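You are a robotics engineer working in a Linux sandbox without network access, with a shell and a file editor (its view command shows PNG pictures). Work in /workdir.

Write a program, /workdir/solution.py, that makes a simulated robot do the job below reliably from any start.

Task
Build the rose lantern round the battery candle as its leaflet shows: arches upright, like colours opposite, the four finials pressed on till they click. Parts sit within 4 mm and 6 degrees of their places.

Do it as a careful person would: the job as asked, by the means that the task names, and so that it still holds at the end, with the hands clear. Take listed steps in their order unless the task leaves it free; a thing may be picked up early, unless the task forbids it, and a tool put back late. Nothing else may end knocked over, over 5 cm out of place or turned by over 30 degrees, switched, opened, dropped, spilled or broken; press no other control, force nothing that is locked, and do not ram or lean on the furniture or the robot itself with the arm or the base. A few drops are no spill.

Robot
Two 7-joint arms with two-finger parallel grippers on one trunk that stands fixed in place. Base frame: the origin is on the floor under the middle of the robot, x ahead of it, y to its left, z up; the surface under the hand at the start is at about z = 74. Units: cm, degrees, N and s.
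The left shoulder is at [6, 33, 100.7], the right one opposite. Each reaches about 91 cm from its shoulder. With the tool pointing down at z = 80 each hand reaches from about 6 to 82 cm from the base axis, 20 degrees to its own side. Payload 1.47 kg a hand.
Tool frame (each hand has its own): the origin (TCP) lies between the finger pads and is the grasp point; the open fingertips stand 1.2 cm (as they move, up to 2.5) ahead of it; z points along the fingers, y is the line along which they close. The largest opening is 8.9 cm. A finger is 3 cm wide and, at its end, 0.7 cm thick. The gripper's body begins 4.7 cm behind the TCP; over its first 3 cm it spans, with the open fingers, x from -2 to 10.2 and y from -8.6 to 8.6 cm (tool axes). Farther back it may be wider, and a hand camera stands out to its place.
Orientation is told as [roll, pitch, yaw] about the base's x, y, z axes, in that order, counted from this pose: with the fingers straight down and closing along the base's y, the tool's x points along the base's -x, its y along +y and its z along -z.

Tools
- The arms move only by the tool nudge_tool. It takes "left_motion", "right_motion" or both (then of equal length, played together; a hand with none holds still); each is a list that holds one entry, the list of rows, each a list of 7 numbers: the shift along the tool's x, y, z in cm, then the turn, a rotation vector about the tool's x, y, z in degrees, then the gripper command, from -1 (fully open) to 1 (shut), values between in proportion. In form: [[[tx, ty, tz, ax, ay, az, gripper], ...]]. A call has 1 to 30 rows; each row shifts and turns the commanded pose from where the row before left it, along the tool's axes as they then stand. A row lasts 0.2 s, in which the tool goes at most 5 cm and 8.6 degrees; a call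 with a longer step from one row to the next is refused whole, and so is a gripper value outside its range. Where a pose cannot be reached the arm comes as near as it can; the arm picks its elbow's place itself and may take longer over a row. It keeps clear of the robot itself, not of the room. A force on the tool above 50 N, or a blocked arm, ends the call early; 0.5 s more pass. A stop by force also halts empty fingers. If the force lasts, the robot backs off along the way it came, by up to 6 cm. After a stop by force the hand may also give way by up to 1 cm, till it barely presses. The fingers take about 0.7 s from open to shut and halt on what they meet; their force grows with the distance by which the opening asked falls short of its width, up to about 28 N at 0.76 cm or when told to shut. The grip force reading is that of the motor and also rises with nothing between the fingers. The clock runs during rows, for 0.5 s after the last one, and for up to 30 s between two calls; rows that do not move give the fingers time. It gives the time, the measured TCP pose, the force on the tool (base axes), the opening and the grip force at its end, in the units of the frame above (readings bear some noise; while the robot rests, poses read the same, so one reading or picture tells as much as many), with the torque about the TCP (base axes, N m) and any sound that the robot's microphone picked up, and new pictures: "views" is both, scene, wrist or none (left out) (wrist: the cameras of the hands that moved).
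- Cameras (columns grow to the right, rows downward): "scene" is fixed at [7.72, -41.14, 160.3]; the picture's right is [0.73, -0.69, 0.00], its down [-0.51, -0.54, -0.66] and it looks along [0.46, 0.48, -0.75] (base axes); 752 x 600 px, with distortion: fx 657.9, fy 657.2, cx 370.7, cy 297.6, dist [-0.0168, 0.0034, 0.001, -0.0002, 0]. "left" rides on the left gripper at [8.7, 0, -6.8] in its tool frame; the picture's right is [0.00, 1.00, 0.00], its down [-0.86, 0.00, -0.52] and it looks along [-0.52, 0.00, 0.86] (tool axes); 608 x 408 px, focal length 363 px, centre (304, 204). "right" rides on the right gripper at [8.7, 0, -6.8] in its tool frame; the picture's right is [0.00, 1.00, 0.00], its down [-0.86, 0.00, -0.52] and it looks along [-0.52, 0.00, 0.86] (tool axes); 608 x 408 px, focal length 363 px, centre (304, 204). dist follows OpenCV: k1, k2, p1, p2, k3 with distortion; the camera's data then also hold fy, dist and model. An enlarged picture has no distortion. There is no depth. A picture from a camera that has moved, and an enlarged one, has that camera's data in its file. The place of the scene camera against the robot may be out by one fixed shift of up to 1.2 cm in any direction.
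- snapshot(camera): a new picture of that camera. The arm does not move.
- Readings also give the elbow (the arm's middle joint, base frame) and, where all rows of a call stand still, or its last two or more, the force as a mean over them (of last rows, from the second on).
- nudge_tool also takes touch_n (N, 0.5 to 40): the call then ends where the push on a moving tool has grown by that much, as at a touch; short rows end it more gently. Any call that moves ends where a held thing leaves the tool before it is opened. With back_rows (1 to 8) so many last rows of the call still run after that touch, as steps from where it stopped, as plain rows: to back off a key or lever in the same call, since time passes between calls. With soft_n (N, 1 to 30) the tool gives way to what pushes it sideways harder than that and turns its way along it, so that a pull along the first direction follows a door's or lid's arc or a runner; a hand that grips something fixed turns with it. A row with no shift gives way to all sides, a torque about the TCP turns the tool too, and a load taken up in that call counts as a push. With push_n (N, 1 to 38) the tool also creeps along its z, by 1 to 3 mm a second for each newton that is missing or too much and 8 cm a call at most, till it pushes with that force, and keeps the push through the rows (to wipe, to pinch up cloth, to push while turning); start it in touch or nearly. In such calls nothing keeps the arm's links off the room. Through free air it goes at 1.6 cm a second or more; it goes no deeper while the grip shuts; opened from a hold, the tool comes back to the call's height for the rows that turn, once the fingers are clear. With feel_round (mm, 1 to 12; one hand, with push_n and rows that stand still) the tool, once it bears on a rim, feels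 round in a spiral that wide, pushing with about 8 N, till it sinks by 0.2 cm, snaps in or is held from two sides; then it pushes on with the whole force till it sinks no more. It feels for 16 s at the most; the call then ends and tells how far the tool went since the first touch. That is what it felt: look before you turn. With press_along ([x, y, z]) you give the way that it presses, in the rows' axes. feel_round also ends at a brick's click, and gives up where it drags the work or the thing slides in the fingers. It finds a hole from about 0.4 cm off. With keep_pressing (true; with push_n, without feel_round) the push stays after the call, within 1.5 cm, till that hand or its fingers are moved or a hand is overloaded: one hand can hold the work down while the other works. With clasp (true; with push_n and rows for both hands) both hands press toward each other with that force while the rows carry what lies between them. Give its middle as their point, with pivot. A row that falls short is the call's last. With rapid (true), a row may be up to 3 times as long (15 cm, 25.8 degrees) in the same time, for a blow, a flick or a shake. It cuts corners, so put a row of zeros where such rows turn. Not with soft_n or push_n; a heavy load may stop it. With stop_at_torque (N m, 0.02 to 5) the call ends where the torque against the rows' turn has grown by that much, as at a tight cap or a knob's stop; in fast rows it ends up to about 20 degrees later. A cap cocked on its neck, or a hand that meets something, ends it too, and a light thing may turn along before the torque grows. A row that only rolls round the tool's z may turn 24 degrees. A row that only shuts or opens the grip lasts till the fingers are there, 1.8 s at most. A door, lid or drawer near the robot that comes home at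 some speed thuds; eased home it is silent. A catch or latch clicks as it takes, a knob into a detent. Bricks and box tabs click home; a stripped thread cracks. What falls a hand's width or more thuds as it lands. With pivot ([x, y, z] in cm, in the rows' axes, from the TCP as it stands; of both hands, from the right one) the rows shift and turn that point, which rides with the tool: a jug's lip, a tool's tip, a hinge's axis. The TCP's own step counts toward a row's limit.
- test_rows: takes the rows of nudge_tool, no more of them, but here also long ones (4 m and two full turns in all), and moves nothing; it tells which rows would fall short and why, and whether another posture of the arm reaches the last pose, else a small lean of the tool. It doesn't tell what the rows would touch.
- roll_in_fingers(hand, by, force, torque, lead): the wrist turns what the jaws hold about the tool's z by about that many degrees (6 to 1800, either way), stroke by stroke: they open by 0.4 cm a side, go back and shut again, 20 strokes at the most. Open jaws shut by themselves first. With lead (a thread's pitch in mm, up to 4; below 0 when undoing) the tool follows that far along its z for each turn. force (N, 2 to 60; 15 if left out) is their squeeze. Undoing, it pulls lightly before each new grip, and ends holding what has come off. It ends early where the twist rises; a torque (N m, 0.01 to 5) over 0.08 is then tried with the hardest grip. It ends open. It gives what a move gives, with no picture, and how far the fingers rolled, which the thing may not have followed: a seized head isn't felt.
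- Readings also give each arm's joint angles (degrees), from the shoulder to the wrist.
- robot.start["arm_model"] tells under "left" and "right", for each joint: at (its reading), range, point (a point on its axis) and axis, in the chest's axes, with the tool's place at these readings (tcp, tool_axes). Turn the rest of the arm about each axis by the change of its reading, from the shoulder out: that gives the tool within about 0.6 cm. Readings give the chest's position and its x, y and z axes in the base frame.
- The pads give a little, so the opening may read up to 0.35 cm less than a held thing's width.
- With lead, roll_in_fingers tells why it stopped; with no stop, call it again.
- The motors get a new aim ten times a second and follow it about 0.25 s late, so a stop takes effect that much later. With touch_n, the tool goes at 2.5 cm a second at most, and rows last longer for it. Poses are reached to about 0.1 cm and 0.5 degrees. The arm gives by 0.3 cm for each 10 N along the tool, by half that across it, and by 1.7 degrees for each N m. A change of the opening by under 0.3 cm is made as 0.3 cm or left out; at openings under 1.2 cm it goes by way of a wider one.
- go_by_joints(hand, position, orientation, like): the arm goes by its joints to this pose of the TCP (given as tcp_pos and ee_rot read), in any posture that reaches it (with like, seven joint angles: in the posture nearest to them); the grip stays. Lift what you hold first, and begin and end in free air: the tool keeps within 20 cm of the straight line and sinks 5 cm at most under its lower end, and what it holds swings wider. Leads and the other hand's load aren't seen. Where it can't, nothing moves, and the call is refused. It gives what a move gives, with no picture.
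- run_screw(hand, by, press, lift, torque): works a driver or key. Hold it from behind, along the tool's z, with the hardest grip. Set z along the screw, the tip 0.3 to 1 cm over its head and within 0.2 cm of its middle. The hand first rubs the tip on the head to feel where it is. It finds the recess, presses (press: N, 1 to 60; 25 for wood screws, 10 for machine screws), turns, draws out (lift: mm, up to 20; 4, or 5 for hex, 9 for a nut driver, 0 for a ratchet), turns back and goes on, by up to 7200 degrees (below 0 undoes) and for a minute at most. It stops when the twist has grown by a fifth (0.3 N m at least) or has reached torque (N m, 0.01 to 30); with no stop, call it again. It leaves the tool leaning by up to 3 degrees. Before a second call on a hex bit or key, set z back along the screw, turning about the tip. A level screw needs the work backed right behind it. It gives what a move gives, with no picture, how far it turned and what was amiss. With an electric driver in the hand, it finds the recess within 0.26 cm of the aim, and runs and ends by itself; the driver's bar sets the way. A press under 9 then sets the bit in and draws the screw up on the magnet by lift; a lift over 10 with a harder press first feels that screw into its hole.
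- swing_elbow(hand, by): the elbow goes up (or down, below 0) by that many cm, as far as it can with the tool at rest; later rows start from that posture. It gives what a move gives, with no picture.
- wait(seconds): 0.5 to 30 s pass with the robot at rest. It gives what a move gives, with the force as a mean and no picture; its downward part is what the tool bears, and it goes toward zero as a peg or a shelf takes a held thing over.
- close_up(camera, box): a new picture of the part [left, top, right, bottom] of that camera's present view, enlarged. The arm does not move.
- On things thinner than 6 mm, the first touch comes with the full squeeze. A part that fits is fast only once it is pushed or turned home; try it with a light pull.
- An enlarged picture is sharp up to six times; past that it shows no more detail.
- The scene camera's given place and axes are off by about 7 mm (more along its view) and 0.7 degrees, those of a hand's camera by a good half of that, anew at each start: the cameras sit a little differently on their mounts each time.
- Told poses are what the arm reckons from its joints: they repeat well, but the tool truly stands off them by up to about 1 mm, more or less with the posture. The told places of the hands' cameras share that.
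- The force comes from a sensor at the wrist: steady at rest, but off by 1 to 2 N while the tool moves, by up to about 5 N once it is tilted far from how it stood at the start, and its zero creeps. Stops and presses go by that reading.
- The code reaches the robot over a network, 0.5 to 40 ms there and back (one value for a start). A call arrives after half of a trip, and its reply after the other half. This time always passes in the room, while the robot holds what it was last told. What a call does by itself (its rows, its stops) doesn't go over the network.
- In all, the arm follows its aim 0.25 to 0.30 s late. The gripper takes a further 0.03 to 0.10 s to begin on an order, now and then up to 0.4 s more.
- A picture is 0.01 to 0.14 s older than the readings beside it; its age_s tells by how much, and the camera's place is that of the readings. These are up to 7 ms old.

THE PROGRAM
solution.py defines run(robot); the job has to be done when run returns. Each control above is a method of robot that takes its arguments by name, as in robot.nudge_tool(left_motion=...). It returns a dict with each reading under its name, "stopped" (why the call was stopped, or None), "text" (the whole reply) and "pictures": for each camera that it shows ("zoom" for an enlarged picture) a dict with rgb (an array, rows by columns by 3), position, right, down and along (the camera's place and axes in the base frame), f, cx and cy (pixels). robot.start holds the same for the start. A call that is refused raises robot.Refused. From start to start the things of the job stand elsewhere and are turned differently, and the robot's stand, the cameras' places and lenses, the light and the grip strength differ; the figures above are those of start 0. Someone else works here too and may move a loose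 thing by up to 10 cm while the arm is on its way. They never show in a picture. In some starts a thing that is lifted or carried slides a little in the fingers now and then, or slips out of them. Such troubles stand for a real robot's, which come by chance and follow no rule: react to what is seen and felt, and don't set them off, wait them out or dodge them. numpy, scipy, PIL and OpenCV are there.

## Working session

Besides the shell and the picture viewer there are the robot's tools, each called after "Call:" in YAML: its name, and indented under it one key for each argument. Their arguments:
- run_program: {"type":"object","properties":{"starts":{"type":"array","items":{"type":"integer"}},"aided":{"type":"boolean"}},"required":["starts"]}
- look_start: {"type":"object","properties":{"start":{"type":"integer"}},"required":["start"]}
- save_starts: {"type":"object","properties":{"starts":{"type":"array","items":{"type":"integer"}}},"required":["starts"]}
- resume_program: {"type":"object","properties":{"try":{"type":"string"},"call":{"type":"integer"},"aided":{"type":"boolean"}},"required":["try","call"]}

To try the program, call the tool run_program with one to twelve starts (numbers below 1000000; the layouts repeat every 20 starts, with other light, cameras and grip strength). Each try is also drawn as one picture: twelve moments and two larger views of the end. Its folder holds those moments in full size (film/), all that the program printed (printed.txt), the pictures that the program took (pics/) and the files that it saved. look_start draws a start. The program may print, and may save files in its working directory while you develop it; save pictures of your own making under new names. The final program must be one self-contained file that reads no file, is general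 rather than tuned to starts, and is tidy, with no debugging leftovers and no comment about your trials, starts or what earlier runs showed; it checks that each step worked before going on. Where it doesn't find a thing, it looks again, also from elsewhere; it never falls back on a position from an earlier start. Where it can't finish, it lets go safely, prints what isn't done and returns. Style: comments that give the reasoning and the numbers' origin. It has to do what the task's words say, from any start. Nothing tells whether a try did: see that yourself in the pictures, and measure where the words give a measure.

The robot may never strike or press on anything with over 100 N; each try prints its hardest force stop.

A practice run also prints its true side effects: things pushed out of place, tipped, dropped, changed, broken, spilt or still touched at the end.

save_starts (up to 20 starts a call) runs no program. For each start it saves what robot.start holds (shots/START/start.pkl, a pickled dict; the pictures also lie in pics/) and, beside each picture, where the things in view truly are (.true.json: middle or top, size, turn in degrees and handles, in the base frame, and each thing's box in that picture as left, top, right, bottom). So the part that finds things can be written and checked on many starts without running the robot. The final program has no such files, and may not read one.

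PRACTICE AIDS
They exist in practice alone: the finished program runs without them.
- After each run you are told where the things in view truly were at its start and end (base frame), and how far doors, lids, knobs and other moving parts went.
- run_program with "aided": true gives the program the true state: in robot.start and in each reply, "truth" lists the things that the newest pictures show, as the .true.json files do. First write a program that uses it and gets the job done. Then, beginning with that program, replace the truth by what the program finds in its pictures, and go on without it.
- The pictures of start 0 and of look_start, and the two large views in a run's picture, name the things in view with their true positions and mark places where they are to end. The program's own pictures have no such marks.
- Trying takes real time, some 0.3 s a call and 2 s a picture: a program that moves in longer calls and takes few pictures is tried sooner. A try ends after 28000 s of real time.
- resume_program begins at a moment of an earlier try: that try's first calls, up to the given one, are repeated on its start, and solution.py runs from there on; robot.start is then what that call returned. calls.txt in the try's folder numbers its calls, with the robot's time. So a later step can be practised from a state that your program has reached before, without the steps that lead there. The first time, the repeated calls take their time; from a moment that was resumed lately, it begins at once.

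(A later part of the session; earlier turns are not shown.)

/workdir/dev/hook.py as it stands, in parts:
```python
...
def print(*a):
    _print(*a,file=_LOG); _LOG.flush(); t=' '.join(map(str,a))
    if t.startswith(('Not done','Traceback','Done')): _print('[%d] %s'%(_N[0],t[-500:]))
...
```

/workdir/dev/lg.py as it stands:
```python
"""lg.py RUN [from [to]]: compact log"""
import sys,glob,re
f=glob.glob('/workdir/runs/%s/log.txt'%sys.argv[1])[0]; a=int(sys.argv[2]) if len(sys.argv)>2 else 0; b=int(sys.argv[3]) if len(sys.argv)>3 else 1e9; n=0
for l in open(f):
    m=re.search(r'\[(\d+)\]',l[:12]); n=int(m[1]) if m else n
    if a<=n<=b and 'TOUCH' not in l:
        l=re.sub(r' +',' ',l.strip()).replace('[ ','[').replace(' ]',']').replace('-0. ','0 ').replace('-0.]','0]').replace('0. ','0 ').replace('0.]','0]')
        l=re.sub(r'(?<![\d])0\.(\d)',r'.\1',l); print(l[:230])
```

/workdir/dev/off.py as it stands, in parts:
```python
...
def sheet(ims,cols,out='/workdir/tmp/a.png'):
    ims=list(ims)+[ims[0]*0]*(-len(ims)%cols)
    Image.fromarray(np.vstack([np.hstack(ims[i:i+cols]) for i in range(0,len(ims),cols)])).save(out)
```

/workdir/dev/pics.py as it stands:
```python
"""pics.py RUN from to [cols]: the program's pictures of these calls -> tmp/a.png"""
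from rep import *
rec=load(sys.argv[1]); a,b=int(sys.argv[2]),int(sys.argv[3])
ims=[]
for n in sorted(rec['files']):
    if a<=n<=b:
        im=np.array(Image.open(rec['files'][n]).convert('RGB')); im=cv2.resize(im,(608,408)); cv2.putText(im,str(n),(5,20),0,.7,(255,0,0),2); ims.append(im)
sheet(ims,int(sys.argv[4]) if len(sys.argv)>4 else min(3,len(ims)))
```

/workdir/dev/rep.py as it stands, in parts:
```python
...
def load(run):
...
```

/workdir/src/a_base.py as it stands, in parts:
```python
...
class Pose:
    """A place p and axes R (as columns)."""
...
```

```bash
cd /workdir; cp -r src src_v38; cat dev/ed.py; sed -n 260,506p src/d_vision.py
```

```text
def sub(f,a,b,n=1):
    f='/workdir/'+(f if '/' in f else 'src/'+f); s=open(f).read(); assert s.count(a)>=1,(f,a); assert n==0 or s.count(a)==n,(f,a,s.count(a)); open(f,'w').write(s.replace(a,b))
def between(f,a,b,new):
    """replaces from the start of a up to (not including) b"""
    f='/workdir/'+(f if '/' in f else 'src/'+f); s=open(f).read(); assert s.count(a)==1,(a,s.count(a)); i=s.index(a); j=s.index(b,i+1) if b else len(s); open(f,'w').write(s[:i]+new+s[j:])
    return cv2.filter2D(level, -1, kernel, borderType=cv2.BORDER_CONSTANT)


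def best_spots(scores, yaws, least, apart, z):
    """Upright poses at the peaks of score maps (one for each yaw), the best first."""
    scores = np.array(scores)
    top, poses = scores.max(0), []
    while top.max() > least and len(poses) < 12:
        # The middle of the peak's plateau.
        i = np.unravel_index(top.argmax(), top.shape)
        p = GROUND[(top > top[i] - 0.03) & (flat_distance(GROUND, GROUND[i]) < 1.2)].mean(0)
        poses.append(upright(p + z * Z, yaws[scores[:, i[0], i[1]].argmax()]))
        top[flat_distance(GROUND, p) < apart] = 0
    return poses


def find_squares(views, z, half, window):
    """Dark squares whose top is at that height, with a window, without one, or either (None)."""
    dark, yaws = level_map(views, "dark", [z]), np.arange(0, 90, 5)
    side = np.c_[np.ones(9), np.linspace(-1, 1, 9), np.zeros(9)]
    rims = [np.vstack([side @ turn(Z, yaw + a).T for a in (0, 90, 180, 270)]) for yaw in yaws]
    middle = mean_at(dark, circle(2.6))
    odd = 0 if window is None else 0.6 * (middle if window else 1 - middle)
    return best_spots([mean_at(dark, rim * (half - 0.5)) - 0.7 * mean_at(dark, rim * (half + 0.7)) - odd
                       for rim in rims], yaws, 0.35, 9, z)


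# Each finder asks for the part's colour within its measured outline, and for the lack of it just outside.

def find_crowns(views):
    return [pose.moved(-CROWN_THICK * Z) for pose in find_squares(views, TABLE + RAIL_TOP + CROWN_THICK, 6, True)]


def find_candles(views):
    z = TABLE + TRAY_FLOOR
    pale = level_map(views, "pale", [z + CANDLE_BODY - 0.3])
    return best_spots([mean_at(pale, circle(1.4)) - 1.5 * mean_at(pale, circle(2.8))], [0], 0.4, 4, z)


def find_posts(views):
    z = TABLE + RACK_FLOOR
    wood = level_map(views, "wood", z + np.array([3, 5, 7, 9, 11])) - 0.3 * level_map(views, "wood", [z + 15])
    return best_spots([mean_at(wood, circle(0.4)) - mean_at(wood, circle(2.6))], [0], 0.4, 3.5, z)


def find_panels(views, colour):
    """The plain rim of a panel: its top and, lower down, its two sides."""
    z, yaws = TABLE + RACK_FLOOR, np.arange(0, 180, 4)
    top, sides = level_map(views, colour, [z + PANEL_HIGH - 0.5]), level_map(views, colour, z + np.array([4, 6, 8]))
    top = 0.6 * top - 0.3 * level_map(views, colour, [z + PANEL_HIGH + 2])
    ways = [turn(Z, yaw)[:, 0] for yaw in yaws]
    return best_spots([mean_at(top, np.outer(np.linspace(-3.6, 3.6, 15), way))
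                       + 0.4 * mean_at(sides, np.outer([-3.6, 3.6], way)) for way in ways], yaws, 0.33, 6, z)


def find_finials(views):
    """Only their places: which way they point takes a closer look."""
    gold = level_map(views, "gold", [TABLE + 1.1])
    return best_spots([mean_at(gold, circle(0.45)) - 0.8 * mean_at(gold, circle(1.9))], [0], 0.45, 1.6, TABLE)


def find_patches(views, colour, z, but=()):
    """The map's spots [n, 3] of each patch of that colour that is bigger than a hand, outside those boxes."""
    level = level_map(views, colour, [z]) > 0.3
    for pose, half in but:
        level &= (np.abs(pose.inverse().at(GROUND)) > half)[..., :2].any(-1)
    level = cv2.morphologyEx(level.astype(np.uint8), cv2.MORPH_OPEN, np.ones((3, 3)))
    labels, count = ndimage.label(cv2.morphologyEx(level, cv2.MORPH_CLOSE, np.ones((5, 5))))
    return [spots for spots in (GROUND[labels == i + 1] for i in range(count)) if len(spots) * CELL ** 2 > 45]


def keep_to_table(views):
    """Blanks what lies beyond the table's edges: the floor has the posts' colour."""
    table = np.zeros(GROUND.shape[:2], np.float32)
    spots = np.vstack([GROUND[0, :1], *find_patches(views, "teal", TABLE)])
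    cv2.fillConvexPoly(table, cv2.convexHull(map_index(spots[1:] if len(spots) > 1 else spots).astype(np.int32)), 1)
    for view in views:
        pixels = np.stack(np.meshgrid(*map(np.arange, view.size)), -1)
        view.mask("free")[:] *= sample(table, map_index(view.on_level(pixels, TABLE)))


def box_round(spots, high):
    (x, y), size, yaw = cv2.minAreaRect(spots[:, :2].astype(np.float32))
    return upright([x, y, TABLE + high / 2], yaw), np.r_[size, high] / 2


def leaflet_box(spots):
    """The leaflet's board is 42 cm wide and 30 long, and leans back by about 30 degrees from the patch's near side."""
    hull = cv2.convexHull(spots[:, :2].astype(np.float32), clockwise=False)[:, 0]
    hull = cv2.approxPolyDP(hull[:, None], 0.8, True)[:, 0]
    a, b = max(zip(hull, np.roll(hull, -1, 0)), key=lambda side: side[0][1] - side[1][1] - side[0][0])
    foot, half = upright(np.r_[a, TABLE], heading(a - b) - 90), np.array([3, 22, 16])
    along = foot.inverse().at(spots)
    along = along[along[:, 0] < 6, 1]
    return foot @ Pose(0 * Z, turn(Y, 26)) @ Pose([half[0], (along.min() + along.max()) / 2, half[2]]), half


def find_scenery(views, rack_at):
    """Boxes for what stands about (leaflet, rack, shirts, the tray's rim), and for the rack's and tray's floors."""
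    boxes, floors = [], []
    for spots in find_patches(views, "pink", TABLE + RAIL_TOP):
        pose, half = box_round(spots, RAIL_TOP)
        if np.abs(half[:2] - 12).max() < 2.5:    # the tray is 25 by 23 cm, its rim 0.4 thick
            floors.append(box_round(spots, TRAY_FLOOR))
            for axis, s in itertools.product((X, Y), (-1, 1)):
                boxes.append((pose @ Pose(s * axis * (half - 0.1)), half * (1 - axis) + 0.25 * axis))
    shirts = [box_round(spots, 6.5) for spots in find_patches(views, "cream", TABLE + 0.5, floors)
              if flat_distance(spots.mean(0), rack_at) > 20 and spots[:, 0].min() < 66]
    white = find_patches(views, "white", TABLE + 0.5, floors + shirts)
    boards = [leaflet_box(spots) for spots in white if spots[:, 0].min() > 60 and np.ptp(spots[:, 1]) > 28]
    rack = [spots for spots in white if flat_distance(spots.mean(0), rack_at) < 15]    # the panels' shade may split it
    if rack:
        boxes.append(box_round(np.vstack(rack), RACK_TOP - TOUCHABLE))
        floors += [box_round(np.vstack(rack), high) for high in (RACK_FLOOR, RACK_TOP)]
    return boxes + shirts + (boards or UNSEEN[1:]), floors


def finial_pose(view, near, floor):
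    """The finial nearest to that spot, standing or lying, whichever outline covers its gold best; or None."""
    scale = view.f / np.linalg.norm(near - view.camera.p)
    grain = min(16 / scale, 1)    # 16 px a cm are enough here
    gold = cv2.resize(view.mask("gold") * view.mask("free"), None, fx=grain, fy=grain, interpolation=cv2.INTER_AREA)
    gold = ndimage.binary_fill_holes(cv2.morphologyEx(gold, cv2.MORPH_CLOSE, np.ones((5, 5))) > 0.5)
    labels, count = ndimage.label(gold)
    blobs = [(np.argwhere(labels == i + 1)[:, ::-1].mean(0), labels == i + 1) for i in range(count)]
    blobs = [(view.on_level((at + 0.5) / grain - 0.5, floor + 0.9), at, blob) for at, blob in blobs
             if blob.sum() > 1.2 * (scale * grain) ** 2]
    if not blobs:
        return None
    spot, at, blob = min(blobs, key=lambda entry: flat_distance(entry[0], near))
    rings = np.array([circle(r) + z * Z for r, z in FINIAL.lathes[0]])
    best = (0.7, None)
    for pose in [upright(spot - 0.9 * Z)] + [lying(FINIAL, upright(spot - 0.9 * Z, yaw)) for yaw in range(0, 360, 10)]:
        for _ in range(2):    # the second time with the outline's middle on the blob's
            outline, uv = np.zeros(blob.shape, np.uint8), (view.pixels(pose.at(rings)) + 0.5) * grain - 0.5
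            for pair in np.concatenate([uv[:-1], uv[1:]], 1):
                cv2.fillConvexPoly(outline, cv2.convexHull(np.rint(16 * pair).astype(np.int32)), 1, cv2.LINE_8, 4)
            middle = np.argwhere(outline)[:, ::-1].mean(0) if outline.any() else at
            pose = pose.moved(spot - view.on_level((middle + 0.5) / grain - 0.5, spot[2]))
        overlap = (blob & (outline > 0)).sum() / (blob | (outline > 0)).sum()
        best = max(best, (overlap, pose), key=lambda entry: entry[0])
    return best[1]


def on_its_head(view, pose):
    """Upside down, a finial has nearly the outline of a standing one, but its dark bore where the cap should be."""
    cap = np.vstack([circle(radius, 30) for radius in (0.1, 0.25, 0.4, 0.55)]) + FINIAL_LONG * Z
    darkest, usual = np.percentile(sample(view.rgb, view.pixels(pose.at(cap))[None]).max(-1), [8, 75])
    return stands(pose) and darkest < 0.6 * usual    # the bore is about 0.2 as bright as the brass, a cap's shade 0.9


class Evidence:
    """What the pictures say about a stray part's pose: colour that no known thing accounts for speaks for it."""
    GRAIN = 2    # pixels

    def __init__(self, views, shape, known, scenery):
        self.shape, self.views, self.maps = shape, views, []
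        solids = [box for part in known for box in part.boxes(solid=True)] + scenery
        self.support = np.full(GROUND.shape[:2], TABLE, np.float32)    # how high the things reach that it could rest on
        for pose, half in sorted(solids, key=lambda box: box[0].p[2] + box[1][2]):
            outline = cv2.convexHull(map_index(pose.at(SIGNS * (half + 1))).astype(np.int32))
            cv2.fillConvexPoly(self.support, outline, pose.p[2] + half[2])
        for view in views:
            size = tuple(view.size // self.GRAIN)
            flat = (self.GRAIN * np.stack(np.meshgrid(*map(np.arange, size)), -1) + 0.5 - view.centre) / view.f
            rays = view.camera.at(np.c_[flat.reshape(-1, 2), np.ones(np.prod(size))])

            def depth(boxes):
                return np.minimum(first_hit(view.camera.p, rays, boxes), 99).reshape(size[::-1]).astype(np.float32)

            maps = {"depth": depth(solids + view.hands)}
            for colour, _, _ in shape.spots:
                # Known parts of that colour, printed things and the robot may show it too.
                alike_ = [box for part in known for box in part.boxes() if colour in LOOKS[part.shape]]
                alike_ += [box for box in scenery if box[1][2] > 3 or colour == "pale"] + view.hands
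                known_ = depth([(pose, half + 0.2) for pose, half in alike_]) < 99
                mask, free = (cv2.resize(view.mask(c), size, interpolation=cv2.INTER_AREA) for c in (colour, "free"))
                maps[colour] = ((2 * mask - 1 - mask * known_) * free).astype(np.float32)
            self.maps.append(maps)

    def at(self, points, colour, blur):
        """From -1 (not that colour) to 1, over all views; hidden points count as 0. blur is in cm."""
        total, seen = 0, 0.7
        for view, maps in zip(self.views, self.maps):
            local = view.camera.inverse().at(points).astype(np.float32)
            uv = (view.centre - 0.5 + view.f * local[..., :2] / np.maximum(local[..., 2:], 0.1)) / self.GRAIN
            image = cv2.GaussianBlur(maps[colour], (0, 0), blur * view.f / self.GRAIN / (view.camera.p[2] - TABLE))
            shown = sample(maps["depth"], uv) > local[..., 2] - 0.5
            total, seen = total + shown * sample(image, uv), seen + shown
        return total / seen

    def score(self, p, R, blur):
        """How well each pose's colours agree, less what it sinks into the table or floats in the air."""
        total, weights, air = 0, 0, np.inf
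        for colour, weight, spots in self.shape.spots:
            points = spots @ R.transpose(0, 2, 1) + p[:, None]
            total = total + (weight * self.at(points, colour, blur) - 3 * np.maximum(TABLE - points[..., 2], 0)).sum(1)
            weights += abs(weight) * len(spots)
            air = np.minimum(air, (points[..., 2] - sample(self.support, map_index(points))).min(1))
        return total / weights - 0.15 * np.clip(air - 0.8, 0, 10)

    def poses(self, near=None, reach=9):
        """Likely poses: many random ones through spots of its colour, each climbing while the worst drop out."""
        chance, (colour, _, spots) = np.random.default_rng(0), self.shape.spots[0]
        space = GROUND[::2, ::2].reshape(-1, 3) + (TABLE + np.r_[0.3:4:0.7, 4.5:16:1.2])[:, None, None] * Z
        space = space[:, slice(None) if near is None else flat_distance(space[0], near) < reach]
        hull = np.hstack([self.at(layer, colour, 0.15) for layer in np.array_split(space, 4, axis=1)])
        seeds = space[hull > max(0.6 * hull.max(), 0.2)]
        if not len(seeds):
            return []
        n, middle = 6000, spots.mean(0)
        # Mostly it rests on one of its faces.
        R = Rotation.from_euler("zyz", chance.integers(0, 4, (n, 3)) * 90 + chance.uniform(0, 90, (n, 3)) * [0, 0, 1],
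                                degrees=True).as_matrix()
        R = from_rotvec(chance.normal(0, 1, (n, 3)) * chance.choice([0, 0.15, 0.6], (n, 1))) @ R
        p = chance.choice(seeds, n) - (R @ chance.choice(spots, n)[..., None])[..., 0]
        best = np.argsort(-self.score(p, R, 0.4))[:90]
        p, R, size = p[best], R[best], np.linalg.norm(spots - middle, axis=1).max()
        for step in np.geomspace(0.9, 0.07, 22):
            moves = chance.normal(0, step, (len(p), 30, 6))
            moves[:, 0] = 0
            turned = from_rotvec(moves[..., 3:].reshape(-1, 3) / size).reshape(len(p), -1, 3, 3) @ R[:, None]
            if 0.15 < step < 0.4:    # end for end, since the ends differ but little
                turned[:, 1:3] = R[:, None] @ [turn(X, 180), turn(Y, 180)]
                moves[:, 1:3] = 0
            moved = (p + R @ middle)[:, None] + moves[..., :3] - turned @ middle
            score = self.score(moved.reshape(-1, 3), turned.reshape(-1, 3, 3), max(step / 2, 0.1)).reshape(len(p), -1)
            kept = np.argsort(-score.max(1))[:max(int(0.9 * len(p)), 12)]
            p, R = moved[kept, score.argmax(1)[kept]], turned[kept, score.argmax(1)[kept]]
        return [Pose(*pose) for pose in zip(p, R)]

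    def merit(self, pose):
        return self.score(pose.p[None], pose.R[None], 0.1)[0]

    def likeliest(self, poses):
        """The best three that differ, and the best one turned in ways that colour hardly tells apart."""
        kept, middle = [], self.shape.spots[0][2].mean(0)
        for pose in sorted(poses, key=lambda pose: -self.merit(pose)):
            ends = pose.at([0 * Z, 2 * middle])
            if all(np.linalg.norm(ends - other.at([0 * Z, 2 * middle]), axis=1).max() > 0.6 for other in kept):
                kept.append(pose)
        if not kept or self.shape is CROWN or self.merit(kept[0]) < 0:
            return kept[:3]
        turns = [kept[0].R @ turn(X, 180)] if self.shape is not FINIAL else \
            [turn(Z, yaw) @ turn(Y, tip) for tip, step in ((0, 360), (45, 60), (90, 36), (135, 60), (180, 360))
             for yaw in range(0, 360, step)]
        return kept[:3] + [Pose(kept[0].at(middle) - R @ middle, R) for R in turns]
```

```bash
cd /workdir; cat src/b_hand.py; python dev/lg.py 038_start133 255 420 | cut -c1-190
```

```text
# ---------------------------------------------------------------- the hands

def goes_straight(a, b):
    """Over longer ways and turns, rows would let the elbow and wrist drift into awkward postures."""
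    return np.linalg.norm(b.p - a.p) < 31 and angle_of(a.R.T @ b.R) < 14


class Hand:
    """One arm with its gripper and camera."""

    def __init__(self, cell, side):
        self.cell, self.robot, self.side = cell, cell.robot, side
        self.sign = 1 if side == "left" else -1
        self.arm = Linkage(self.robot.start, side)
        self.aim = self.pose            # rows count from the commanded pose, which no reading tells
        self.asked = FULL_OPEN
        self.mount = np.zeros(6)        # how the camera sits off its told place and axes
        self.calibrated = False
        self.shunned = []               # (pose, radius): where the hand had no way to, or failed
        self.balance = np.ones(3)       # gains that undo the camera's colour cast
        self.load, self.hold, self.held = None, None, None    # the held part, its pose in the tool frame, its grip

    def reading(self, name):
        return np.array(self.cell.reply[f"{self.side}_{name}"], float)

    @property
    def pose(self):
        return Pose(self.reading("tcp_pos"),
                    Rotation.from_euler("xyz", self.reading("ee_rot"), degrees=True).as_matrix() @ DOWN)

    @property
    def opening(self):
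        return float(self.reading("gripper_width"))

    @property
    def joints(self):
        return np.radians(self.reading("joint angles"))

    @property
    def other(self):
        return next(hand for hand in self.cell.hands if hand is not self)

    def rows(self, poses):
        steps = [a.inverse() @ b for a, b in zip([self.aim] + poses, poses)]
        grip = float(np.clip(1 - 2 * self.asked / FULL_OPEN, -1, 1))
        return {f"{self.side}_motion": [[[*map(float, s.p), *map(float, np.degrees(to_rotvec(s.R))), grip]
                                         for s in steps]]}

    def follow(self, poses, **options):
        """Runs through the poses; true if a touch ended it."""
        for i in range(0, len(poses), 30):
            part = poses[i:i + 30]
            reply = self.cell.note(self.robot.nudge_tool(**self.rows(part), **options))
            if self.arrive(reply, part[-1], "touch_n" in options):
                return True
        return False

    def arrive(self, reply, goal, may_touch=False):
        """Takes stock after a move: is the part still there, and did the hand get where it should?"""
        now, stopped = self.pose, reply["stopped"]
        # Several times the stated 0.1 cm and 0.5 degrees.
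        short = np.linalg.norm(now.p - goal.p) > 0.7 or angle_of(now.R.T @ goal.R) > 2.5
        # Poses are met to about 0.3 mm; leaning the belief toward the reading wears off any fixed offset.
        self.aim = now if stopped or short else \
            Pose(goal.p + 0.4 * (now.p - goal.p), goal.R @ from_rotvec(0.4 * to_rotvec(goal.R.T @ now.R)))
        if self.load and (self.opening < 0.4 * self.held.width or "left the" in (stopped or "")):
            part, self.load = self.load, None
            raise Dropped(f"the {part.name} slipped out of the fingers")
        if stopped and not may_touch:
            raise Trouble(f"the {self.side} hand was stopped ({stopped})")
        if short and not stopped:
            raise NoWay(f"the {self.side} hand doesn't reach so far")
        return bool(stopped)

    def go(self, goal, step=2.0, **options):
        return self.follow(between(self.aim, goal, step), **options)

    def swing(self, goal, q):
        angles = Rotation.from_matrix(goal.R @ DOWN).as_euler("xyz", degrees=True)
        reply = self.robot.go_by_joints(hand=self.side, position=goal.p.tolist(), orientation=angles.tolist(),
                                        like=np.degrees(q).tolist())
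        self.arrive(self.cell.note(reply), goal)

    def shift(self, by, step=2.0, **options):
        return self.go(self.aim.moved(by), step, **options)

    def bear(self, poses):
        """Runs through poses that lie inside the work. The arm is a spring of about 10 N a cm, so it falls short."""
        reply = self.cell.note(self.robot.nudge_tool(**self.rows(poses)))
        self.aim = self.pose if reply["stopped"] else poses[-1]
        return reply

    def press(self):
        """Presses straight down from a touch, 4 N harder in each step till it clicks, and eases off again."""
        start, idle, clicks = self.aim, self.reading("ft_force"), self.cell.clicks
        for _ in range(11):
            # Under load the arm also bends sideways, enough to tip the lantern: each step takes that back.
            goal = self.aim.moved(np.r_[0.8 * (start.p - self.pose.p)[:2], -0.4])
            stopped = self.bear(between(self.aim, goal, 0.15) + [goal])["stopped"]
            trace(self, start)
            # A push fit takes 30 N at the most; sinking by more than the bore's depth means the fingers slide.
            spent = (self.reading("ft_force") - idle)[2] > 34 or self.pose.p[2] < start.p[2] - 1.1
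            if self.cell.clicks > clicks or stopped or spent:
                break
        self.bear(between(self.aim, start.at_height(self.pose.p[2]), 0.4))

    def grip(self, opening):
        if abs(opening - self.asked) > 0.05:
            self.asked = opening
            self.cell.note(self.robot.nudge_tool(**self.rows([self.aim])))

    def balls(self, opening=None):
        """The hand and what it holds."""
        balls = hand_balls(self.opening if opening is None else opening)
        return np.vstack([balls, self.load.shape.balls_at(self.hold)]) if self.load else balls

    def whole_arm(self):
        return np.vstack([self.arm.balls(self.joints[None])[0], carried(self.balls()[::2], [self.pose])[0],
                          [[*(self.arm.shoulder - down * Z), 8] for down in range(0, 40, 8)]])    # its pedestal

    def gap_to_other(self, poses, q):
        mine = np.concatenate([self.arm.balls(q), carried(self.balls()[::2], poses)], 1)
        theirs = self.other.whole_arm()
        gaps = np.linalg.norm(mine[:, :, None, :3] - theirs[:, :3], axis=-1) - mine[:, :, None, 3] - theirs[:, 3]
        return gaps.min((1, 2))

    def is_free(self, a, b, boxes, air, margin_at):
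        """Whether the hand can go from one (pose, posture) to the other."""
        if goes_straight(a[0], b[0]):
            poses = between(a[0], b[0], 1.0)
            if (clearance(carried(self.balls(), poses), boxes) < margin_at(np.array([t.p for t in poses]))).any():
                return False
            poses = poses[::-4][::-1]
            q, strain = self.arm.solve(poses)
            if not np.isfinite(strain).all():
                return False
        else:    # the joints turn evenly; that way is only roughly known, so it needs the full air from end to end
            travel = np.abs(b[1] - a[1]) @ [70, 70, 50, 50, 30, 30, 10]    # each joint's lever on the hand
            u = np.linspace(0, 1, int(travel / 2) + 3)[:, None]
            q = a[1] + u * (b[1] - a[1])
            p, R = self.arm.forward(q)[:2]
            way, poses = unit(b[0].p - a[0].p), [Pose(*pose) for pose in zip(p, R)]
            aside = np.linalg.norm(p - p[0] - np.outer((p - p[0]) @ way, way), axis=1)
            if aside.max() > 14 or p[:, 2].min() < min(p[0, 2], p[-1, 2]) - 3.5:    # the robot refuses 20 and 5
                return False
            if clearance(carried(self.balls(), poses), boxes).min() < air:
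                return False
            poses, q = poses[::2], q[::2]
        gap = self.gap_to_other([a[0], *poses], np.vstack([a[1], q]))
        return clearance(self.arm.balls(q), boxes).min() > 1 and gap.min() > min(gap[0] - 0.5, 4)

    def risk(self, a, b):
        """How much of a leg carries the part over the lantern's opening, which fingers can't get anything out of."""
        if not self.load or self.load.shape in (CANDLE, CROWN):
            return 0.0
        middle = self.hold.at(self.load.shape.middle)
        way = self.cell.plinth.pose.inverse().at(np.linspace(a.at(middle), b.at(middle), 30))
        return 0.12 * flat_distance(way[0], way[-1]) * np.maximum(6.5 - np.abs(way[:, :2]).max(1), 0).mean()

    def route(self, goal, air, refused):
        """The plainest free chain of (pose, posture) to the goal: straight there, or by way of higher, nearer poses."""
        boxes, now = self.cell.obstacles(), self.aim
        ends = clearance(carried(self.balls(), [now, goal]), boxes)

        def margin_at(p):
            """So much air all round; less only near an end that has less."""
            away = np.linalg.norm(p[:, None] - [now.p, goal.p], axis=2)
            return np.minimum((ends - 0.2 + air / 20 * np.maximum(away - 4, 0)).min(1), 0.7 * air)

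        def ways_out(pose):
            inward, aside = unit(np.r_[(self.arm.shoulder - pose.p)[:2], 0]), unit(np.cross(pose.R[:, 1], Z))
            outs = [pose.moved(up * Z + near * inward) for up, near in
                    ((4, 0), (8, 0), (14, 0), (20, 0), (26, 0), (5, 8), (14, 8), (20, 10), (14, 18), (24, 18))]
            outs += [pose.moved(4 * Z + by * aside) for by in (-11, 11)] + [backed_off(pose, by) for by in (6, 12)]
            return [out for out in outs if out.p[2] < 114]

        middle = [Pose([x, y * self.sign, 107], tool_axes(180 + yaw * self.sign, 10))
                  for x, y, yaw in ((40, 18, 0), (50, 18, 0), (45, 0, -30), (42, 35, 10))]
        round_about = [goal.moved(by + 2 * Z) for by in circle(10, 45)] if self.load else []
        poses = [now, goal, *ways_out(goal), *ways_out(now), *middle, *round_about]
        q, strain = self.arm.solve(poses)
        q[0], strain[0] = self.joints, 0
        stops, roomy = list(zip(poses, q)), clearance(carried(self.balls(), poses), boxes) > air
        # Dijkstra's search; a leg is only checked when its turn comes.
        queue, done = [(0.0, [0])], set()
        while queue and np.isfinite(strain[1]):
            cost, chain = heapq.heappop(queue)
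            i = chain[-1]
            if i in done or i and (any(np.allclose([poses[k].p for k in chain[-2:]], leg, atol=1) for leg in refused)
                                   or not self.is_free(stops[chain[-2]], stops[i], boxes, air, margin_at)):
                continue
            if i == 1:
                return [stops[k] for k in chain[1:]]
            done.add(i)
            for k in set(np.flatnonzero(np.isfinite(strain))) - done:
                if roomy[i] and roomy[k] or goes_straight(poses[i], poses[k]):
                    more = 0.5 + 0.2 * strain[k] + np.linalg.norm(q[k] - q[i]) + self.risk(poses[i], poses[k])
                    heapq.heappush(queue, (cost + more, chain + [k]))
        return []

    def travel(self, goal):
        """Near things the hand goes straight; far and round it goes by its joints, into the planned posture."""
        refused = []    # legs that the robot turned down; a way with 4 cm of air is preferred to one with 2
        while len(refused) < 5 and (chain := self.route(goal, 4, refused) or self.route(goal, 2, refused)):
            for last, (pose, q) in zip([self.aim] + [pose for pose, _ in chain], chain):
                try:
                    if goes_straight(last, pose):
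                        self.go(pose, 2.5)
                    else:
                        self.swing(pose, q)
                except (self.robot.Refused, NoWay):
                    refused.append([last.p, pose.p])
                    break
            else:
                return
        self.shunned.append((goal, 16))
        raise NoWay(f"the {self.side} hand has no free way")

    def travel_to_best(self, tools, costs):
        """Goes to the cheapest of these poses that there is a way to, and gives its index."""
        for i in np.argsort(costs)[:8]:
            if np.isfinite(costs[i]):
                with contextlib.suppress(NoWay):
                    self.travel(tools[i])
                    return i
        raise NoWay(f"the {self.side} hand has no free way")

    def rest(self):
        """Out of the other arm's way, on its own side; with a part, still over the table."""
        x, y = (42, 36) if self.load else (30, 54)
        goal = Pose([x, y * self.sign, 104], tool_axes(180 + 40 * self.sign))
        if np.linalg.norm(self.aim.p - goal.p) > 1:
            self.travel(goal)

    def look(self, points=None, most=5.0):
        """A picture, enlarged round these points as far as they all fit in (it stays sharp up to six times)."""
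        tool = self.pose
        if points is None:
            return View(self.robot.snapshot(camera=self.side)["pictures"][self.side], self, self.cell.hands)
        seen = (tool @ Pose(CAMERA_AT, CAMERA_AXES)).inverse().at(points)
        uv = np.clip(FOCAL * seen[:, :2] / np.maximum(seen[:, 2:], 1), -HALF_PICTURE, HALF_PICTURE)
        share = np.clip(((np.ptp(uv, axis=0) / 2 + 14) / HALF_PICTURE).max(), 1 / most, 1)    # 14 px: mount's error
        if share > 0.92:
            return self.look()
        middle = HALF_PICTURE + np.clip((uv.min(0) + uv.max(0)) / 2, (share - 1) * HALF_PICTURE,
                                        (1 - share) * HALF_PICTURE)
        box = np.r_[middle - share * HALF_PICTURE, middle + share * HALF_PICTURE].round().astype(int).tolist()
        return View(self.robot.close_up(camera=self.side, box=box)["pictures"]["zoom"], self, self.cell.hands)
[258] fit plinth 73/36/93/93/72/90/45/82/82/53 [-.09 0 -.02] [0 -.1 .3] | crown 98 [.01 .01 0] [.1 .2 0]
[261] fit plinth 80/5/89/89/78/85/0/76/89/44 [-.02 0 -.06] [0 -.2 -.2] | crown 92 [-.01 -.01 .02] [-.2 -.1 0]
[264] at [.12 -.04 .07] rot [.2 -.2 0] F [-.4 .3 2.1] w 2.68
[267] fit plinth 90/29/90/73/87/88/85/76/59/0 [.02 0 0] [0 -.1 .3] | crown 92 [-.09 .06 .04] [-.1 0 .1]
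mounted crown [-.06 .07 -.02] lean .2
== [267] t=523.4 add finial
[272] fit finial 93 [.03 .02 0] [0 -.1 1.1]
[272] examined finial(47.3,-30.0,75.3|L89 h-138)
[272] PUSH finial?(47.3,-30.0,75.3|L89 h-138) [2.9 .8 0]
poised right [44. -30.9 77.7] yaw -255 tilt 0 [3.9 1. 0]
[282] fit finial 76 [-.06 .02 .01] [0 0 1.8]
[282] examined finial(47.4,-30.0,75.3|L89 h-138)
[282] PUSH finial?(47.4,-30.0,75.3|L89 h-138) [2.9 .8 0]
poised right [44.1 -30.9 77.7] yaw -75 tilt 0 [3.9 1. 0]
[293] fit finial 92 [0 .01 0] [0 -.1 1.6]
[293] examined finial(49.4,-29.3,75.2|L89 h-138)
pick right finial(49.4,-29.3,75.2|L89 h-138) tool yaw -138 tilt 0 C0
[298] fit finial 86 [-.02 0 -.01] [0 0 .3]
[300] trouble in pick: the fingers met something on their way to the finial
Trying another way: the fingers met something on their way to the finial.
== [300] t=590.4 add finial
[304] fit finial 87 [.03 .04 -.01] [0 0 8.2]
[304] examined finial(50.7,-33.6,75.2|L89 h-171)
pick right finial(50.7,-33.6,75.2|L89 h-171) tool yaw -171 tilt 0 C5
[309] fit finial 85 [-.02 .02 -.01] [0 0 .2]
[310] at [.05 .01 .02] rot [-.1 .4 -.2] F [-.1 0 1.4] w 2.56
[311] at [.04 0 .01] rot [-.1 .4 -.2] F [-.2 0 1.4] w 1.64
[317] at [0 -.01 -.04] rot [-.1 0 0] F [-.1 .1 1.4] w 1.64
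[325] fit finial 95 [-.01 .01 .01] [0 .1 .1]
[325] examined finial(41.5,-6.1,74.9|L90 h120)
pick right finial(41.5,-6.1,74.9|L90 h120) tool yaw -239 tilt 60 R0
[331] fit finial 95 [.12 .05 -.01] [0 0 .1]
[332] at [-.02 -.07 -.08] rot [-.1 -.1 -.4] F [.9 -1.4 1.2] w 3.24
[333] at [-.02 -.06 -.06] rot [-.1 -.1 -.4] F [1. -1.2 1.1] w 1.64
[339] at [.05 .06 .26] rot [0 .1 0] F [.4 -.3 1.7] w 1.64
[345] fit finial 82 [-.01 0 0] [-.1 0 0]
[345] examined finial(36.2,-31.7,75.2|0)
pick right finial(36.2,-31.7,75.2|0) tool yaw -60 tilt 15 S1
[348] fit finial 88 [-.05 .04 0] [0 0 0]
[349] at [.03 0 -.01] rot [.2 .2 -.1] F [-.5 .1 1.] w 3.28
[350] at [.03 0 -.01] rot [.2 .2 -.1] F [-.4 .1 1.1] w 1.64
[355] fit plinth 59/83/10/67/66/82/86/86/41/0/75 [.07 .03 -.05] [.1 -.1 0] | finial 84 [-.09 0 -.06] [0 -.5 0]
[355] fit plinth 59/84/10/67/66/82/86/86/41/0/74 [.03 .01 -.04] [.1 -.1 0] | finial 86 [-.18 0 -.04] [-.2 -.2 0]
[357] fit plinth 53/84/12/72/45/83/86/86/40/0/66 [-.02 -.02 -.04] [.1 -.1 0] | finial 88 [-.03 0 -.01] [-.2 .1 0]
[360] at [.05 -.04 .23] rot [.4 -.1 0] F [-.5 -.4 1.4] w 1.64
[361] at [.03 .07 -.02] rot [-.3 .2 .1] F [-.4 -.2 6.6] w 1.64
[362] at [.13 .1 -.05] rot [-.1 -.2 0] F [-1.1 -.5 11.5] w 1.64
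[363] nudge_tool {'heard': 'snap'}
[363] at [.04 .06 -.16] rot [0 -.4 0] F [-.7 -.6 14.8] w 1.64
[367] fit plinth 54/81/0/83/44/82/86/86/43/0/81 [-.01 -.01 -.01] [0 -.2 0] | finial 83 [.05 -.05 .08] [.1 0 0]
mounted finial [.03 -.03 .04] lean .2
== [367] t=713.1 add finial
pick right finial(49.4,-29.3,75.2|L89 h-138) tool yaw -138 tilt 59 R0
[370] posture right [46. -33. 79.] [10 12. -31. 155. 109. 60 -161.] plan [-22. 10 1. 155. 107. 54. -163.]
[371] fit finial 73 [.09 -.02 -.01] [0 0 .1]
[373] trouble in pick: the fingers met something on their way to the finial
Trying another way: the fingers met something on their way to the finial.
== [373] t=724.6 add finial
pick right finial(49.3,-29.4,75.2|L89 h-138) tool yaw -138 tilt 0 C0
[377] fit finial 91 [-.32 -.09 -.01] [0 0 -.6]
[379] trouble in pick: the fingers met something on their way to the finial
Trying another way: the fingers met something on their way to the finial.
== [379] t=737.8 add finial
pick right finial(49.5,-29.1,75.2|L89 h-138) tool yaw -138 tilt 0 C1
[381] fit finial 89 [-.09 .02 -.02] [0 0 .1]
[382] at [-.03 .03 -.06] rot [.1 .2 -.2] F [.1 -.7 1.3] w 3.24
[383] at [-.03 .03 -.07] rot [.1 .2 -.2] F [.2 -.6 1.1] w 1.64
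[389] at [-.04 -.02 -.04] rot [0 .1 -.3] F [.2 -.3 1.3] w 1.64
[396] fit finial 95 [-.01 .01 0] [0 .1 -.3]
[396] examined finial(41.5,-6.1,74.9|L90 h119)
pick right finial(41.5,-6.1,74.9|L90 h119) tool yaw -240 tilt 60 R0
[401] fit finial 95 [.07 .11 -.01] [0 0 .1]
[402] at [.07 -.02 -.06] rot [-.2 0 -.1] F [1. -1.6 1.] w 3.36
[403] at [.07 -.03 -.07] rot [-.2 0 0] F [1.1 -1.6 1.] w 1.64
[409] at [.03 .01 .28] rot [-.1 0 .1] F [.2 -.2 1.9] w 1.64
[415] fit finial 84 [0 0 0] [0 0 0]
[415] examined finial(36.2,-31.8,75.2|0)
pick right finial(36.2,-31.8,75.2|0) tool yaw -60 tilt 15 S1
[418] fit finial 85 [0 .02 0] [0 0 0]
[419] at [.05 .01 -.07] rot [-.1 0 -.1] F [-.6 .2 .9] w 3.32
[420] at [.05 .01 -.07] rot [-.1 0 -.1] F [-.6 .3 .8] w 1.68
```

```bash
cd /workdir/dev; python pics.py 038_start133 270 382 4; python - <<'E'
from rep import *
rec=load('038_start133')
ims=[]
for n in (15,17,19,272,282,293,298,371,377,381):
    n=min(rec['files'],key=lambda k:abs(k-n))
    im=np.array(Image.open(rec['files'][n]).convert('RGB')); im=cv2.resize(im,(608,408)); cv2.putText(im,str(n),(5,20),0,.7,(255,0,0),2); ims.append(im)
sheet(ims[1:],3)
import base64,zlib
st=pickle.loads(zlib.decompress(base64.b64decode(rec['states'][267])))
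np.set_printoptions(suppress=True,precision=1)
for (p,R),h in st['scenery']: print('S',p,h,Pose(p,R).yaw)
for (p,R),h in st['floors']: print('F',p,h)
for (p,R),h in st['rails']: print('R',p,h,Pose(p,R).yaw)
E
```

```text
S [ 58.  -36.6  74.6] [ 0.2 12.5  0.6] 90.0
S [ 58.  -13.8  74.6] [ 0.2 12.5  0.6] 90.0
S [ 70.4 -25.3  74.6] [11.5  0.2  0.6] 90.0
S [ 45.6 -25.2  74.6] [11.5  0.2  0.6] 90.0
S [57.8 18.1 74.7] [11.1 10.4  0.7] 0.8425243496894836
S [ 55.7 -51.8  77.2] [11.7 10.4  3.2] 0.8550974130630493
S [85.9 -3.6 87.1] [ 3 22 16] 6.6240310089733185
F [ 58.  -25.2  74.2] [11.5 12.5  0.2]
F [57.8 18.1 74.3] [11.1 10.4  0.3]
F [57.8 18.1 75. ] [11.1 10.4  1. ]
R [ 62.  -21.9  74. ] [3.3 6.4 1.2] 0.21050697723568135
R [ 62.  -21.9  74. ] [6.4 3.3 1.2] 0.21050697723568135
```

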